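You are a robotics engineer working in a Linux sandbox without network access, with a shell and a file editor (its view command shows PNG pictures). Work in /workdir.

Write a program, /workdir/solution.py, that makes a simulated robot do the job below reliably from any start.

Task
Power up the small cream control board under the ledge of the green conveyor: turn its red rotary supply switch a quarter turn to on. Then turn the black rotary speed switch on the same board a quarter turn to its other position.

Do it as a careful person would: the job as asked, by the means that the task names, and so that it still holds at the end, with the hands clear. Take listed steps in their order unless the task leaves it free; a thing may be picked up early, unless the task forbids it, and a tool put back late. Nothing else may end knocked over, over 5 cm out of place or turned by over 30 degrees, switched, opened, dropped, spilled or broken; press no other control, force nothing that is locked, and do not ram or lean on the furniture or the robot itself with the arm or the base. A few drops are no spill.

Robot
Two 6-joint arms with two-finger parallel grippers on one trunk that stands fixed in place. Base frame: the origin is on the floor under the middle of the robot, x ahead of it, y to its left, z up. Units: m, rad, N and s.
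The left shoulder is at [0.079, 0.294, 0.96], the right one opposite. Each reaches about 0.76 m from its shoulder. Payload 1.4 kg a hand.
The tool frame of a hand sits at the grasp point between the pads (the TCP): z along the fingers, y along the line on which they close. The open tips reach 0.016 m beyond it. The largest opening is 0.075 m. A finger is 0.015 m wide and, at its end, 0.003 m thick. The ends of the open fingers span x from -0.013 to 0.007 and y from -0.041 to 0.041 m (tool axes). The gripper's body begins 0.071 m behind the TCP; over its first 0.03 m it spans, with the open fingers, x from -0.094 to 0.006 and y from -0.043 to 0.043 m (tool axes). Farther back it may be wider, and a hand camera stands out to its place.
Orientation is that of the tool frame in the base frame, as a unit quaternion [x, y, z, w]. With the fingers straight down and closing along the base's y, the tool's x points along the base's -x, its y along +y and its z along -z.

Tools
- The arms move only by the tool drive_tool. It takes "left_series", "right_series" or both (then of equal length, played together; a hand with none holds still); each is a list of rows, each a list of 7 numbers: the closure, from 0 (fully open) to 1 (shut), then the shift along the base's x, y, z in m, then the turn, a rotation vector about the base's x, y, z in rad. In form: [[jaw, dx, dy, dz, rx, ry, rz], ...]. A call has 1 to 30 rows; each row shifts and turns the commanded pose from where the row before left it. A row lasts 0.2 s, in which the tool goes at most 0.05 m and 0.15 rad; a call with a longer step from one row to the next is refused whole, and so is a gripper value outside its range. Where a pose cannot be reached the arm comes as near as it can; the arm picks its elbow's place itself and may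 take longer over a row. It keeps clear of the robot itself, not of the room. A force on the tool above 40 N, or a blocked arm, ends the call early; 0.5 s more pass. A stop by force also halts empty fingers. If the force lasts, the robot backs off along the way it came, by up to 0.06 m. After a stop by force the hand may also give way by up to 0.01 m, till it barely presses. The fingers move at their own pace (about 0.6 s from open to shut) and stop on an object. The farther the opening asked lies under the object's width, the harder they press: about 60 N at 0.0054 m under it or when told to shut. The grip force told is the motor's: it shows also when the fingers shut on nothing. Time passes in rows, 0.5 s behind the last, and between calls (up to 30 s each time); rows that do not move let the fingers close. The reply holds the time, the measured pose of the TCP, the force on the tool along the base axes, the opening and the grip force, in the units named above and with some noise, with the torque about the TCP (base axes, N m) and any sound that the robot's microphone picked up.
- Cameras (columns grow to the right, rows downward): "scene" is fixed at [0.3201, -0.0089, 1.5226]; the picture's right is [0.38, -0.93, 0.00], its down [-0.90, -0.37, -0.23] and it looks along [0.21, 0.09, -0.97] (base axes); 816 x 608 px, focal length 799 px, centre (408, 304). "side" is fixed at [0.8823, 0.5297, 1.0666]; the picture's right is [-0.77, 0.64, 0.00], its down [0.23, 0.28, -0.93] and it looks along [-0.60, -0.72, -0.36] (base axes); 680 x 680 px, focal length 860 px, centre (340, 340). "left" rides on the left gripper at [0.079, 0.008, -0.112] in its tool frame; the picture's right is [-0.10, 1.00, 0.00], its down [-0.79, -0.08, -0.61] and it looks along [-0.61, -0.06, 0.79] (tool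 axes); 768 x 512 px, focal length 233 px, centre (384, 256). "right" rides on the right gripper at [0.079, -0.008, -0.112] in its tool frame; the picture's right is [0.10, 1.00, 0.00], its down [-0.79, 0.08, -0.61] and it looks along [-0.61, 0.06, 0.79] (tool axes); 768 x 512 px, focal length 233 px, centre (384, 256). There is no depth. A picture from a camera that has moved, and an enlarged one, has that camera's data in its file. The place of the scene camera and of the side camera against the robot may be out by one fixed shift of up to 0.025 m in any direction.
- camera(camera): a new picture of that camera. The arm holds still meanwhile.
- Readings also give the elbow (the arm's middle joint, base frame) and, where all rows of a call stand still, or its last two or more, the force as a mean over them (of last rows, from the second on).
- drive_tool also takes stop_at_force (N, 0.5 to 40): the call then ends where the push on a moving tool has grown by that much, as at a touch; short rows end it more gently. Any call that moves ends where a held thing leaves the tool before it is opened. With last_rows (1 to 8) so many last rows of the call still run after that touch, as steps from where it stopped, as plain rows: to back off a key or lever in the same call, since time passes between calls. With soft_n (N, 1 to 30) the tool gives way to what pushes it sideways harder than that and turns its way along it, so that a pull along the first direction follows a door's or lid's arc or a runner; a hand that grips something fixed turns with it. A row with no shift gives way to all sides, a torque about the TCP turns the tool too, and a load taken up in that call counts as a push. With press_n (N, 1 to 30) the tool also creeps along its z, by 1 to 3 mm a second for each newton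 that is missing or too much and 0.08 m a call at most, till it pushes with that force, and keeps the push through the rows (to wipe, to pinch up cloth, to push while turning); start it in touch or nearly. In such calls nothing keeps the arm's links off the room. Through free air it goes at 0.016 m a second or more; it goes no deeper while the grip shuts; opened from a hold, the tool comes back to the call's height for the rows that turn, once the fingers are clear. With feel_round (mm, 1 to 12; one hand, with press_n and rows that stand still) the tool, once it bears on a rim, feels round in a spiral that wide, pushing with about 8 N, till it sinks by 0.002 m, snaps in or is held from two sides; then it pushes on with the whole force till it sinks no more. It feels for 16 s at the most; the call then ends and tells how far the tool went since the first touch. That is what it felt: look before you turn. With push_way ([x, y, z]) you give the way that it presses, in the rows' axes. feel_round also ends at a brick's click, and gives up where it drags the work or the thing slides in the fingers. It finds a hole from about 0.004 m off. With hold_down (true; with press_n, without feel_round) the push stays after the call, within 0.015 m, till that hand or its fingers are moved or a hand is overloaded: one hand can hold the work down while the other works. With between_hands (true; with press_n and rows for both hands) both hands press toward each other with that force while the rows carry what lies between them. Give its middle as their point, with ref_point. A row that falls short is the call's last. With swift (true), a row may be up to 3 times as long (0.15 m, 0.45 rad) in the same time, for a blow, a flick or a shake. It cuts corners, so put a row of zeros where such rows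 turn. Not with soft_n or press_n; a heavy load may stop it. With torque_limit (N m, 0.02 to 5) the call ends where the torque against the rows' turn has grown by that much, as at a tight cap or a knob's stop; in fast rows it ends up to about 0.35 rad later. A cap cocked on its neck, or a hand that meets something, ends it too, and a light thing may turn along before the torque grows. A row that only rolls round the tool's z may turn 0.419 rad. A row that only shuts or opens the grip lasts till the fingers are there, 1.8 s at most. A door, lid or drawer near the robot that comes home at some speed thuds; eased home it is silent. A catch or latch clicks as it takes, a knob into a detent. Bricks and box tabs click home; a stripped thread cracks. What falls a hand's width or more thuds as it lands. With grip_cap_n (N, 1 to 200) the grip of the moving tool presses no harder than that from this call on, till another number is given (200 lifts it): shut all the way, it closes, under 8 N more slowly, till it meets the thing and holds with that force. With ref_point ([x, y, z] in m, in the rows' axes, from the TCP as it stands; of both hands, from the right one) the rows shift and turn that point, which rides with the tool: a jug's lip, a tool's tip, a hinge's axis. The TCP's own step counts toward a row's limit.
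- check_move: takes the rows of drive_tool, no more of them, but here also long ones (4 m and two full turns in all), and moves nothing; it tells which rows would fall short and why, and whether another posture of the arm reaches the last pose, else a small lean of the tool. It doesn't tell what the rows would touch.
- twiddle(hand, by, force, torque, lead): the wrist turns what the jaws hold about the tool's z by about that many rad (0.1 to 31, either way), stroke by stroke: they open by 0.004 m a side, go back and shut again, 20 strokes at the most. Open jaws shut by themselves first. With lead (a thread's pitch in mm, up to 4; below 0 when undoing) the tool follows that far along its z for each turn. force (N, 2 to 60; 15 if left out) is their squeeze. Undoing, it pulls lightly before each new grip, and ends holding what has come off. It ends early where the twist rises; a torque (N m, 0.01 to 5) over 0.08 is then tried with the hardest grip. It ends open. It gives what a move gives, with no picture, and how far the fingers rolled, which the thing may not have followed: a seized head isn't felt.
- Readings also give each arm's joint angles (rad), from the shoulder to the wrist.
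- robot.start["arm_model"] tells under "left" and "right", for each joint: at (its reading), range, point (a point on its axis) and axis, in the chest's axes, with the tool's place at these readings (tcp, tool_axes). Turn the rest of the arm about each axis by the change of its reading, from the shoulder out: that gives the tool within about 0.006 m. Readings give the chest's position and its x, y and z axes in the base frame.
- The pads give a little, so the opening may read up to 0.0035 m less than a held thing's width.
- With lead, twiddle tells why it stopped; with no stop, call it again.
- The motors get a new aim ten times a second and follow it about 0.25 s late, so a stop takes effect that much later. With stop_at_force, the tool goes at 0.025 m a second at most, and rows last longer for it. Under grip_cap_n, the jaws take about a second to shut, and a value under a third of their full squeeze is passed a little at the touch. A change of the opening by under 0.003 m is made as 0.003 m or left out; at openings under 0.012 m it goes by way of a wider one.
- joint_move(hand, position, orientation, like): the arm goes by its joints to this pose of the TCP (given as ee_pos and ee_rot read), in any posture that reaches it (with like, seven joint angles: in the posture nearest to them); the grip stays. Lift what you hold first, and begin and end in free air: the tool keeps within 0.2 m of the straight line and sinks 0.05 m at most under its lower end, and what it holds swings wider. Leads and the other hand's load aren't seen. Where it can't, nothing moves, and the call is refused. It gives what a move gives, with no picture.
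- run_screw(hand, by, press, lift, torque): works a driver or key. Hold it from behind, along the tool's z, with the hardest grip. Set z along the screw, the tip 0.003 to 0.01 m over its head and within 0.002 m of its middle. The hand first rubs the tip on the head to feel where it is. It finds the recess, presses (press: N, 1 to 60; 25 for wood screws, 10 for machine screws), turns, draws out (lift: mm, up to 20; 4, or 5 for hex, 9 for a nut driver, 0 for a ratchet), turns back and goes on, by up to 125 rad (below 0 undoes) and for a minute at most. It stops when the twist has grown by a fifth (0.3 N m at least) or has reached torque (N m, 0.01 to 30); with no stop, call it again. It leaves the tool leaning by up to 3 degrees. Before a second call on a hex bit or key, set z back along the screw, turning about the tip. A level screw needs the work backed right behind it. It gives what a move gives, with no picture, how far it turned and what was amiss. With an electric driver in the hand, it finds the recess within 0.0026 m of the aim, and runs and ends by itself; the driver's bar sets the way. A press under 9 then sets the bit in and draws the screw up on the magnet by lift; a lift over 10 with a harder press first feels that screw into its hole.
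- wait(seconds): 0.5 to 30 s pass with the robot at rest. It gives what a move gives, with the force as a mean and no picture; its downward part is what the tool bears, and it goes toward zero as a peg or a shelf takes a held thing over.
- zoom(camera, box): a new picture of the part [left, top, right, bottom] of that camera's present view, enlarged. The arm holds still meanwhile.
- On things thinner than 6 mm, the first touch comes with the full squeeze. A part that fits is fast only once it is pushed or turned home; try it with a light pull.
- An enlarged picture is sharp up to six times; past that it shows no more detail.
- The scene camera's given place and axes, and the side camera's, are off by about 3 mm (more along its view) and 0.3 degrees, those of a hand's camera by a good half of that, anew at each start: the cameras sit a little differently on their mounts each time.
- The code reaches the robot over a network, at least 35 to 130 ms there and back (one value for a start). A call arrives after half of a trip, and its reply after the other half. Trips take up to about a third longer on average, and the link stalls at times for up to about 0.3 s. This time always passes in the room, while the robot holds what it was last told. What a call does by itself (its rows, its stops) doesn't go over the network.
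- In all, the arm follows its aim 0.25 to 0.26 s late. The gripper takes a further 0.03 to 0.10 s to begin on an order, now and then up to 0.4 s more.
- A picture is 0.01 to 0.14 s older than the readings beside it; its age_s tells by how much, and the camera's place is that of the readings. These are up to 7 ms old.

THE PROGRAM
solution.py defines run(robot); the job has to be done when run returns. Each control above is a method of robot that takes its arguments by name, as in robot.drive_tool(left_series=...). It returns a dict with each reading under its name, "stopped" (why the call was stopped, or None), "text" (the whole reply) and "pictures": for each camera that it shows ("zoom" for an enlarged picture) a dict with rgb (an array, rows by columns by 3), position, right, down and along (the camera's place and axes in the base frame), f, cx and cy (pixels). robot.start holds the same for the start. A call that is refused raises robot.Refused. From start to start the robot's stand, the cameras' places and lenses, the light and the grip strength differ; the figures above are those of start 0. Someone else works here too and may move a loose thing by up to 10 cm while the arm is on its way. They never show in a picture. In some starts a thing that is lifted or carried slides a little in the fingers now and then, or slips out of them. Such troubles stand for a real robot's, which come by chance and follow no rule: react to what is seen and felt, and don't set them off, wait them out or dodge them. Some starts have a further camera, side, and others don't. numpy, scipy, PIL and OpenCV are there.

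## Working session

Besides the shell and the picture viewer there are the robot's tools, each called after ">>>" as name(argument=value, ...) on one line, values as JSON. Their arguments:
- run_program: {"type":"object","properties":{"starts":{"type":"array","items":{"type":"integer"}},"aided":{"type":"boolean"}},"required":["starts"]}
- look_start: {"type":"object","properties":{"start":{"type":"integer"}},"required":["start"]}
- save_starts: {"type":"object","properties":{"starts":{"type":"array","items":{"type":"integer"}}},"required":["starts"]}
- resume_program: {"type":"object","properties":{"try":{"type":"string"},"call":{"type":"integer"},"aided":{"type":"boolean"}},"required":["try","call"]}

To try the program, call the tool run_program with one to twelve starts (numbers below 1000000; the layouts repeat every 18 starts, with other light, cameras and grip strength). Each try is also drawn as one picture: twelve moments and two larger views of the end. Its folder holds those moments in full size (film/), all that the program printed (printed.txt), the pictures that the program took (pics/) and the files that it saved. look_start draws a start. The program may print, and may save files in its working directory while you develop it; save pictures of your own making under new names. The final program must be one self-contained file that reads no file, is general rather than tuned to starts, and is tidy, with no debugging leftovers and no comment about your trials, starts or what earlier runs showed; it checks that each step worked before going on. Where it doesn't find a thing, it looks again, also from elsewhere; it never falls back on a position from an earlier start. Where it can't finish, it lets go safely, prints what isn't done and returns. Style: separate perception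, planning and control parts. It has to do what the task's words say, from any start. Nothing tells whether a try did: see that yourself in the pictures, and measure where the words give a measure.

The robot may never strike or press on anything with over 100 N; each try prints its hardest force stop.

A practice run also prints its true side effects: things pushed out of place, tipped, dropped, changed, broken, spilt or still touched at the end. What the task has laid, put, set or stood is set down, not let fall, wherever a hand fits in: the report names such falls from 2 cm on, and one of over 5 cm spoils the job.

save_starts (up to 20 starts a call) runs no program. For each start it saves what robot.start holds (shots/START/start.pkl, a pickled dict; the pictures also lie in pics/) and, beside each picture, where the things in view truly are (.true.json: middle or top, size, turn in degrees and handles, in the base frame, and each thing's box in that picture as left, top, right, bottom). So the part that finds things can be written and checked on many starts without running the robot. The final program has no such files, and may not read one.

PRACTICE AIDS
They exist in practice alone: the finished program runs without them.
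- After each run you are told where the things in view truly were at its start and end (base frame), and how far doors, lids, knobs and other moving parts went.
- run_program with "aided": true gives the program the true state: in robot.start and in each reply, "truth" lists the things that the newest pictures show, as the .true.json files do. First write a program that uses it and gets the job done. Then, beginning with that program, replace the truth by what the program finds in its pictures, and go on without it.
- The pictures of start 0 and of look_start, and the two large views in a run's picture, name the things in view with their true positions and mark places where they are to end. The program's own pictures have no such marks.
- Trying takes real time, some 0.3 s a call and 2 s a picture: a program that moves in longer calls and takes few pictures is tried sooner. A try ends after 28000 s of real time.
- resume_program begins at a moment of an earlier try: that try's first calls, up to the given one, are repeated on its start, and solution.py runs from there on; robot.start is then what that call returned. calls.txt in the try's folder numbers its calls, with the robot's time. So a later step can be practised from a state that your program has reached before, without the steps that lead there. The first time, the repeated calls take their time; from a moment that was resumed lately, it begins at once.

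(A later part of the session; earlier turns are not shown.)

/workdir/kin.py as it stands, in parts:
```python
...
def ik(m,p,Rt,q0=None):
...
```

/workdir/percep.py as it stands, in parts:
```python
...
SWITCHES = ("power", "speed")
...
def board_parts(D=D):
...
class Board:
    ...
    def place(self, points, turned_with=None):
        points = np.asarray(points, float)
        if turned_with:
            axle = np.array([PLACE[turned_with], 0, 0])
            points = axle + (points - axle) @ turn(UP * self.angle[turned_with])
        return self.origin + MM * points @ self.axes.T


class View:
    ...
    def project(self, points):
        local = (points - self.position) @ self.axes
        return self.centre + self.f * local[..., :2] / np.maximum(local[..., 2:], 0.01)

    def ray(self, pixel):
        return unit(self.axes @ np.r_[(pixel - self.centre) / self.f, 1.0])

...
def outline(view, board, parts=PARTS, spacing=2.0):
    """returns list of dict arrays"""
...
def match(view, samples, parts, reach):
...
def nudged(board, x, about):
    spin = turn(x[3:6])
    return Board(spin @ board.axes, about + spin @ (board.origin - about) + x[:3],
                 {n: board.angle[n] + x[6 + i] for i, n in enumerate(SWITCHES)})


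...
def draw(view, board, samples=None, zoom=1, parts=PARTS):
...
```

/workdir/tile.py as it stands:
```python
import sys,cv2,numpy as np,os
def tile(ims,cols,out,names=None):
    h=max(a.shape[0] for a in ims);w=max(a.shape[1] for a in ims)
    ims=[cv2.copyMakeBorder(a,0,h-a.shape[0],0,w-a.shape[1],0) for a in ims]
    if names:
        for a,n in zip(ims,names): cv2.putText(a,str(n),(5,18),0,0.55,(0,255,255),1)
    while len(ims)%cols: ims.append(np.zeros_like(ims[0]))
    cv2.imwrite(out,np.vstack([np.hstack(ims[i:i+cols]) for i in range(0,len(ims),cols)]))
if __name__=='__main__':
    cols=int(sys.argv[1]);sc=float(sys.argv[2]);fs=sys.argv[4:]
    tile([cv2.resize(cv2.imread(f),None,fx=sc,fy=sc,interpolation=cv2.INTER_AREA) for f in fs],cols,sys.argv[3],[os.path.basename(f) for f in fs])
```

View /workdir/view/a.png

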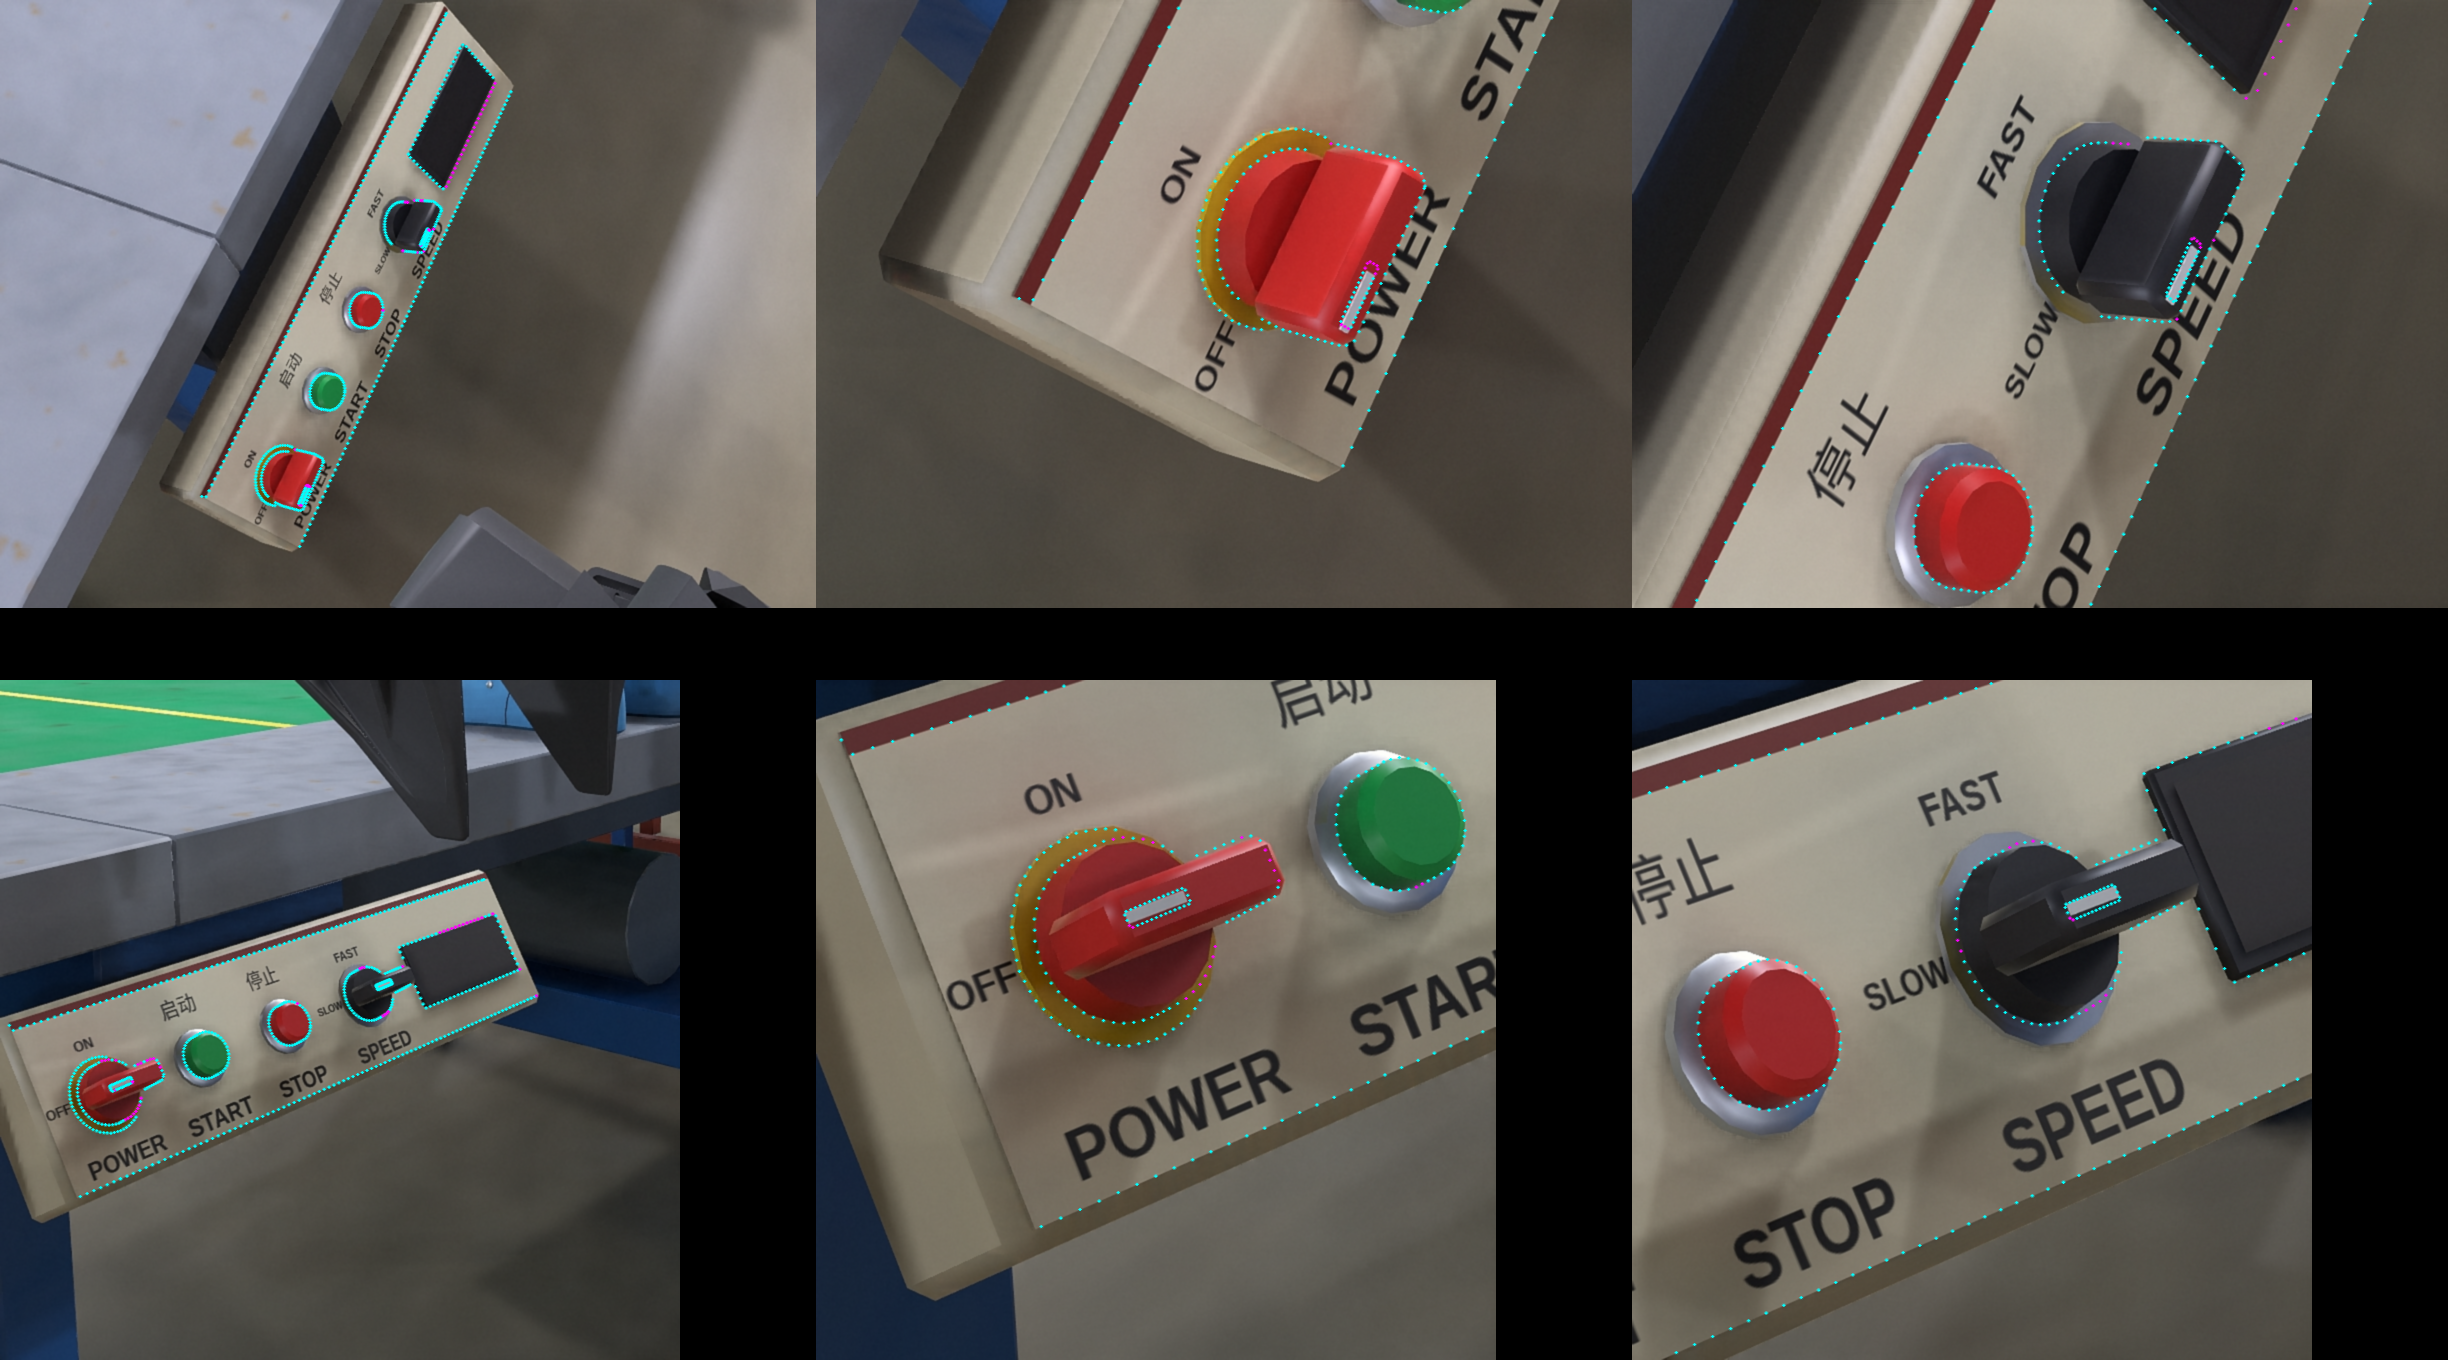

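```bash
cd /workdir; cat > cal.py <<'E'
import pickle,numpy as np,cv2,percep
from percep import *
from tile import tile
from scipy.optimize import least_squares
res=pickle.load(open('cal.pkl','rb'))
tile([draw(v,b) for k,v,b,q in res if 'right' in k and '0.1 0' not in k],2,'view/b.png')
good=[[k,v,b] for k,v,b,q in res if q>0.75 and 'cam' not in k]
keys=[k for k in D if k not in('s1','u1','but_0','collar_h')]
Dn=dict(D)
for it in range(4):
    parts=board_parts(Dn)
    S=[]
    for g in good:
        g[2].angle=dict.fromkeys(SWITCHES,0.)
        S.append(match(g[1],outline(g[1],g[2],parts),parts,2))
    def f(x):
        d=dict(Dn);d.update({k:Dn[k]+x[i] for i,k in enumerate(keys)});P=board_parts(d);out=[0.05*x[:len(keys)]]
        for j,(g,ss) in enumerate(zip(good,S)):
            b=nudged(g[2],np.r_[x[len(keys)+6*j:len(keys)+6*j+6]*[1e-3,1e-3,1e-3,.01,.01,.01],0,0],g[2].origin)
            for s in ss:
                m=s['good'];c=P[s['k']].corners
                if not m.any(): continue
                loc=c[s['i0'][m]]*(1-s['a'][m])+c[s['i1'][m]]*s['a'][m]
                out.append(np.sum((g[1].project(b.place(loc))-s['found'][m])*s['normal'][m],1)/np.maximum(s['px'][m],2.5))
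        return np.concatenate(out)
    r=least_squares(f,np.zeros(len(keys)+6*len(good)),loss='cauchy',f_scale=0.25,diff_step=None,max_nfev=15)
    x=r.x;Dn.update({k:Dn[k]+x[i] for i,k in enumerate(keys)})
    for j,g in enumerate(good): g[2]=nudged(g[2],np.r_[x[len(keys)+6*j:len(keys)+6*j+6]*[1e-3,1e-3,1e-3,.01,.01,.01],0,0],g[2].origin)
    print(np.median(abs(r.fun)),{k:round(float(v),2) for k,v in Dn.items()})
O=np.array([.728,.104,.697]);B=np.array([[0,-1,0],[.5,0,np.sqrt(.75)],[-np.sqrt(.75),0,.5]]).T
for k,v,b in good: print(k,np.round((b.origin-O)*1000,1),np.degrees(Rotation.from_matrix(b.axes@B.T).as_rotvec()).round(1))
E
python3 cal.py
```

```text
0.060216169522384747 {'collar_r': 19.81, 'collar_h': 1.0, 'disc_r': 15.64, 'disc_h': 6.81, 'wing_l': 17.98, 'wing_t': 5.48, 'wing_h': 29.33, 'wing_c': 2.16, 'p0': 3.59, 'p1': 16.11, 'pw': 1.14, 'ph': 29.5, 'but_r': 11.8, 'but_h': 12.64, 'but_c': 2.49, 'but_0': 3.0, 's0': 45.54, 's1': 50.0, 'u0': -34.98, 'u1': 340.0, 'v0': -41.94, 'd0': 235.4, 'd1': 333.04, 'dv0': -20.9, 'dv1': 20.74, 'dh': 1.31}
0.06084625245903626 {'collar_r': 19.82, 'collar_h': 1.0, 'disc_r': 15.63, 'disc_h': 6.82, 'wing_l': 17.97, 'wing_t': 5.44, 'wing_h': 29.41, 'wing_c': 2.13, 'p0': 3.76, 'p1': 16.22, 'pw': 1.15, 'ph': 29.57, 'but_r': 11.79, 'but_h': 12.65, 'but_c': 2.48, 'but_0': 3.0, 's0': 45.52, 's1': 50.0, 'u0': -34.93, 'u1': 340.0, 'v0': -41.91, 'd0': 235.37, 'd1': 333.0, 'dv0': -20.87, 'dv1': 20.72, 'dh': 1.34}
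0.06129593956633794 {'collar_r': 19.82, 'collar_h': 1.0, 'disc_r': 15.63, 'disc_h': 6.84, 'wing_l': 17.98, 'wing_t': 5.44, 'wing_h': 29.42, 'wing_c': 2.14, 'p0': 3.77, 'p1': 16.18, 'pw': 1.15, 'ph': 29.56, 'but_r': 11.79, 'but_h': 12.65, 'but_c': 2.48, 'but_0': 3.0, 's0': 45.52, 's1': 50.0, 'u0': -34.93, 'u1': 340.0, 'v0': -41.91, 'd0': 235.37, 'd1': 332.98, 'dv0': -20.87, 'dv1': 20.72, 'dh': 1.35}
0.061163229964015395 {'collar_r': 19.82, 'collar_h': 1.0, 'disc_r': 15.63, 'disc_h': 6.82, 'wing_l': 17.98, 'wing_t': 5.44, 'wing_h': 29.4, 'wing_c': 2.14, 'p0': 3.77, 'p1': 16.17, 'pw': 1.15, 'ph': 29.55, 'but_r': 11.79, 'but_h': 12.65, 'but_c': 2.48, 'but_0': 3.0, 's0': 45.53, 's1': 50.0, 'u0': -34.94, 'u1': 340.0, 'v0': -41.92, 'd0': 235.37, 'd1': 332.96, 'dv0': -20.87, 'dv1': 20.72, 'dh': 1.34}
sceneall [ -5.6 -16.5   8.6] [-0.2  0.1  0.1]
sceneP [ -6.  -16.3   9.9] [ 0.2 -0.1  0.2]
sceneS [ -6.7 -15.6  11.4] [-0.  -0.1  0.2]
sideall [ -3.2 -10.9  13.4] [0.1 0.  0.1]
sideP [ -3.7 -10.6  13.6] [0.  0.  0.2]
sideS [ -3.2 -10.8  13.3] [ 0.  -0.1  0.1]
zoom left 0.06 -90 [-2.7 -4.5  3. ] [ 1.6 -0.7 -0.1]
zoom left 0.06 0 [-4.7 -4.3  3.1] [ 1.7 -0.8  0.2]
zoom right 0.06 0 [ 5.4 -0.8  5.2] [ 2.4  0.7 -1.7]
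```

View /workdir/view/b.png

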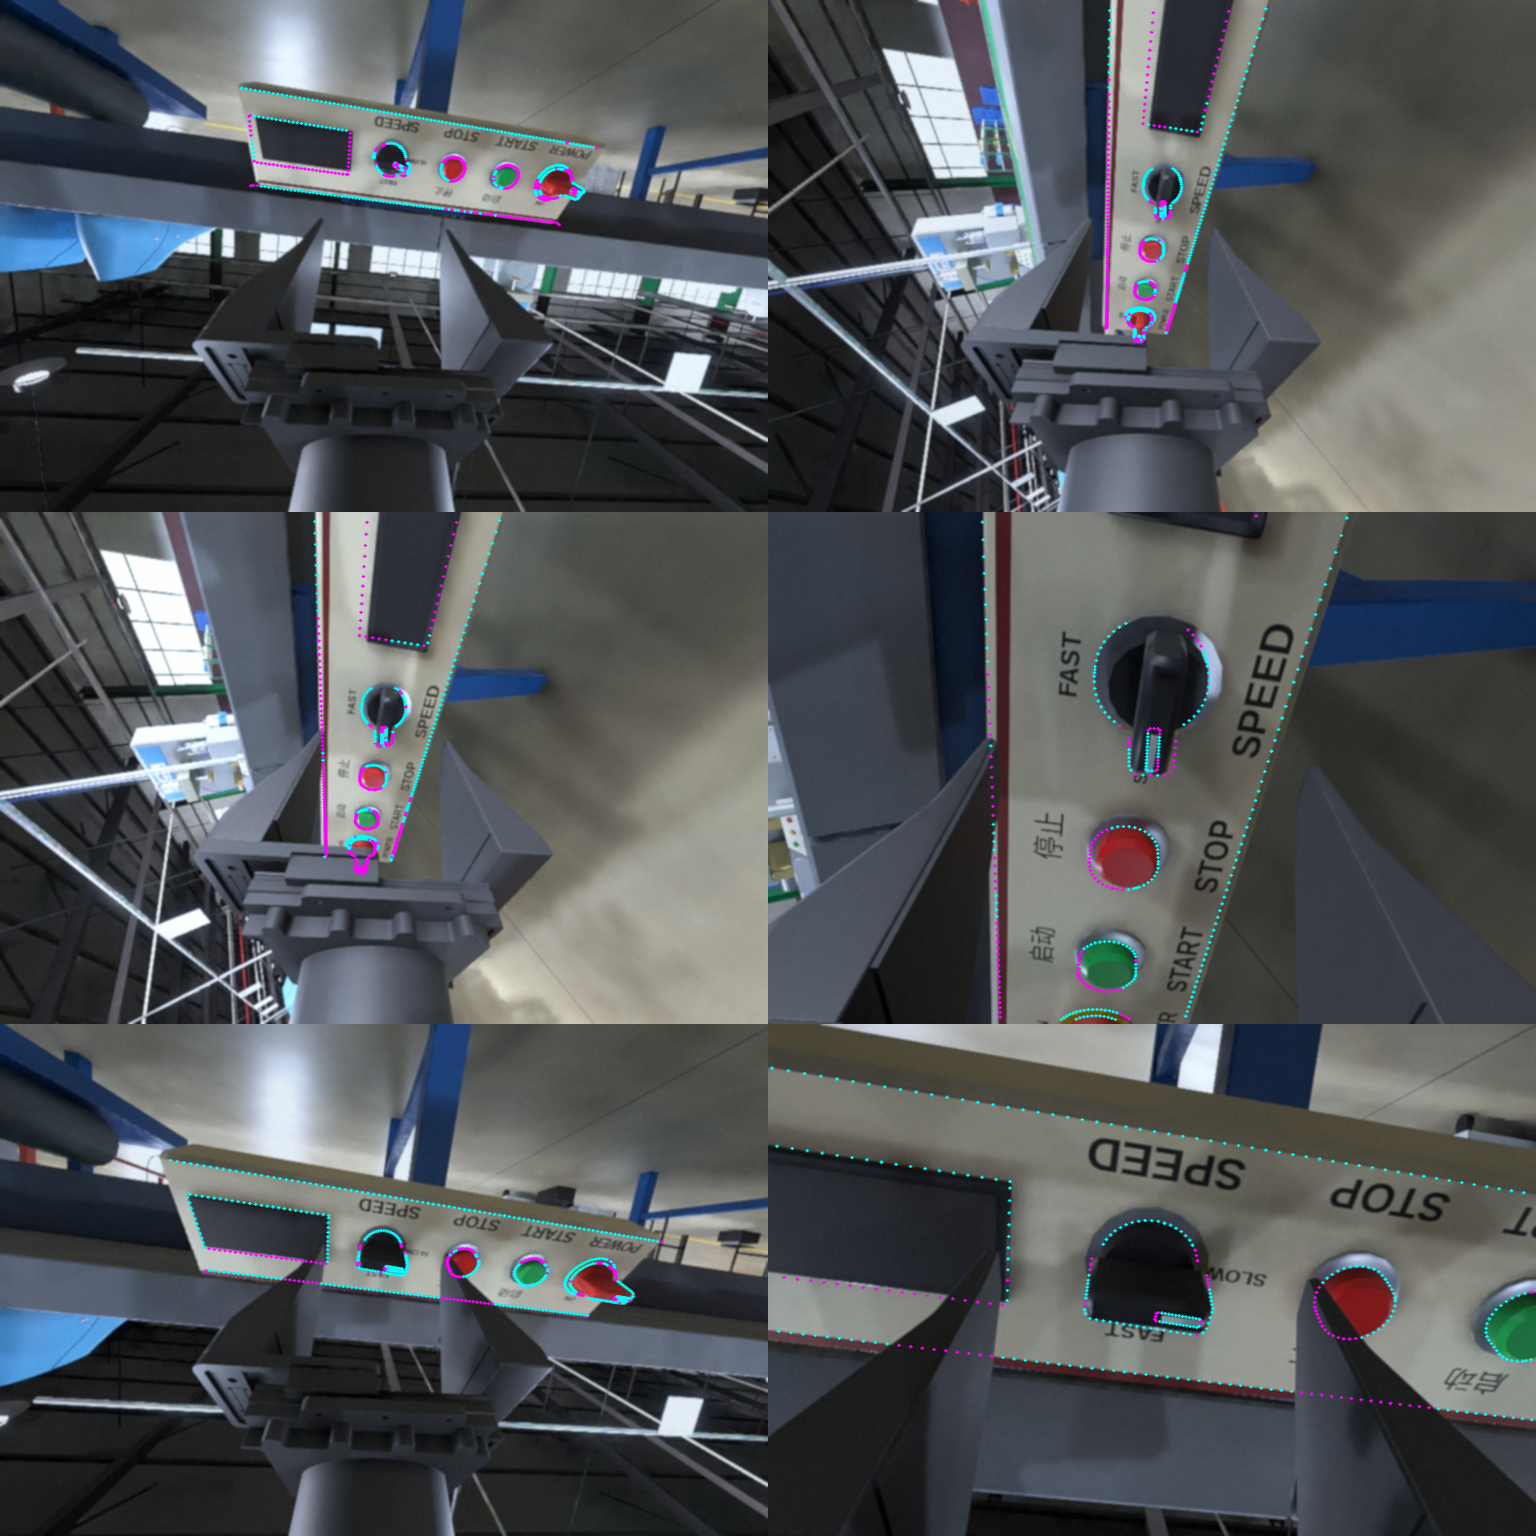

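```bash
cd /workdir; cat > k2.py <<'E'
from kin import *
s=pickle.load(open('shots/0/start.pkl','rb'))
ax=np.array([.866,0,-.5]);R0=np.c_[np.cross([0,1,0],ax),[0,1,0],ax]
np.set_printoptions(precision=2,suppress=True,linewidth=200)
for hand,Ps in(('left',([.728,.104,.697],[.678,.104,.697])),('right',([.728,-.038,.697],[.728,-.088,.697],[.678,-.088,.697]))):
  m=s['arm_model'][hand]
  for P in Ps:
    for lean in (0,10,20):
      out=[]
      for roll in (-90,-60,-30,0):
        R=Ro.from_rotvec(ax*np.radians(roll)).as_matrix()@R0@Ro.from_rotvec([0,-np.radians(lean),0]).as_matrix()
        q,e=ik(m,np.array(P)-0.026*ax,R)
        out.append(f'{q[[0,1,3,4,5,6]]}{"!" if e>1e-3 else ""}')
      print(hand,P,lean,*out)
E
python3 k2.py
python3 - <<'E'
import pickle,numpy as np
from percep import *
res=pickle.load(open('/workdir/cal.pkl','rb'))
# ledge edge from the two fixed cameras: pixels on its top front edge
d={k:(v,b) for k,v,b,q in res}
def plane(k,p,q):
    v,b=d[k];n=np.cross(v.ray(np.array(p,float)),v.ray(np.array(q,float)));off=b.origin-np.array([.728,.104,.697]);return n,n@(v.position-off)
for a,b in ((plane('sceneall',(0,608),(343,0)),plane('sideall',(0,198),(680,60))),(plane('sceneall',(28,608),(378,0)),plane('sideall',(0,283),(680,92)))):
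    print(np.linalg.solve(np.array([a[0],b[0],[0,1,0]]),[a[1],b[1],0]))
E
```

```text
left [0.728, 0.104, 0.697] 0 [ 0.29  1.39  1.19 -0.47  1.82  1.72] [ 0.3   1.37  1.13 -0.39  1.83  1.2 ] [ 0.32  1.38  1.04 -0.31  1.85  0.69] [ 0.36  1.41  0.95 -0.24  1.88  0.19]
left [0.728, 0.104, 0.697] 10 [ 0.35  1.4   1.15 -0.39  2.04  1.76] [ 0.35  1.4   1.14 -0.49  2.04  1.2 ] [ 0.36  1.41  1.13 -0.56  1.99  0.66] [ 0.37  1.42  1.1  -0.58  1.92  0.13]
left [0.728, 0.104, 0.697] 20 [ 0.4   1.44  1.03 -0.24  2.26  1.83] [ 0.4   1.46  1.09 -0.56  2.24  1.19] [ 0.39  1.48  1.12 -0.78  2.13  0.59] [ 0.38  1.49  1.15 -0.88  1.95  0.07]
left [0.678, 0.104, 0.697] 0 [ 0.32  1.26  1.52 -0.67  1.85  1.74] [ 0.33  1.23  1.48 -0.59  1.85  1.22] [ 0.35  1.22  1.42 -0.52  1.88  0.71] [ 0.39  1.24  1.35 -0.46  1.91  0.2 ]
left [0.678, 0.104, 0.697] 10 [ 0.39  1.26  1.48 -0.58  2.07  1.79] [ 0.39  1.26  1.48 -0.68  2.07  1.22] [ 0.39  1.27  1.47 -0.75  2.02  0.67] [ 0.41  1.28  1.45 -0.78  1.95  0.15]
left [0.678, 0.104, 0.697] 20 [ 0.44  1.29  1.39 -0.43  2.29  1.86] [ 0.44  1.32  1.44 -0.75  2.28  1.21] [ 0.43  1.36  1.46 -0.98  2.16  0.61] [ 0.42  1.37  1.47 -1.08  1.98  0.08]
right [0.728, -0.038, 0.697] 0 [ 0.55  1.82  0.24  0.1   2.03 -1.28]! [ 0.53  1.78  0.24  0.12  2.01 -0.77]! [ 0.5   1.75  0.24  0.15  1.99 -0.26]! [0.46 1.61 0.53 0.01 1.97 0.25]
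right [0.728, -0.038, 0.697] 10 [ 0.51  1.59  0.72 -0.21  1.84 -1.32] [ 0.5   1.58  0.74 -0.29  1.87 -0.83] [ 0.49  1.57  0.77 -0.36  1.94 -0.33] [ 0.48  1.55  0.81 -0.39  2.02  0.18]
right [0.728, -0.038, 0.697] 20 [ 0.46  1.51  0.92 -0.36  1.63 -1.35] [ 0.47  1.54  0.94 -0.57  1.71 -0.87] [ 0.48  1.57  0.92 -0.69  1.87 -0.39] [ 0.49  1.6   0.87 -0.71  2.05  0.09]
right [0.728, -0.088, 0.697] 0 [ 0.47  1.56  0.78 -0.2   1.98 -1.32] [ 0.45  1.54  0.75 -0.15  1.96 -0.81] [ 0.42  1.5   0.78 -0.15  1.93 -0.3 ] [ 0.38  1.44  0.88 -0.19  1.9   0.2 ]
right [0.728, -0.088, 0.697] 10 [ 0.43  1.47  1.   -0.37  1.77 -1.36] [ 0.42  1.46  1.01 -0.46  1.8  -0.86] [ 0.41  1.45  1.02 -0.52  1.87 -0.36] [ 0.4   1.44  1.05 -0.54  1.94  0.14]
right [0.728, -0.088, 0.697] 20 [ 0.38  1.42  1.12 -0.48  1.55 -1.39] [ 0.38  1.46  1.13 -0.69  1.63 -0.89] [ 0.39  1.49  1.12 -0.82  1.78 -0.41] [ 0.41  1.51  1.09 -0.84  1.97  0.07]
right [0.678, -0.088, 0.697] 0 [ 0.52  1.37  1.22 -0.44  2.01 -1.29] [ 0.5   1.33  1.21 -0.39  2.   -0.78] [ 0.46  1.29  1.24 -0.39  1.97 -0.28] [ 0.42  1.25  1.3  -0.42  1.93  0.22]
right [0.678, -0.088, 0.697] 10 [ 0.47  1.32  1.37 -0.58  1.8  -1.34] [ 0.46  1.31  1.37 -0.67  1.84 -0.84] [ 0.45  1.3   1.39 -0.73  1.9  -0.35] [ 0.44  1.29  1.41 -0.75  1.98  0.16]
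right [0.678, -0.088, 0.697] 20 [ 0.41  1.29  1.46 -0.69  1.59 -1.37] [ 0.42  1.33  1.47 -0.9   1.67 -0.88] [ 0.43  1.37  1.45 -1.03  1.82 -0.4 ] [ 0.45  1.38  1.43 -1.05  2.01  0.08]
[0.79776288 0.         0.79876075]
[0.80077691 0.         0.7552517 ]
```

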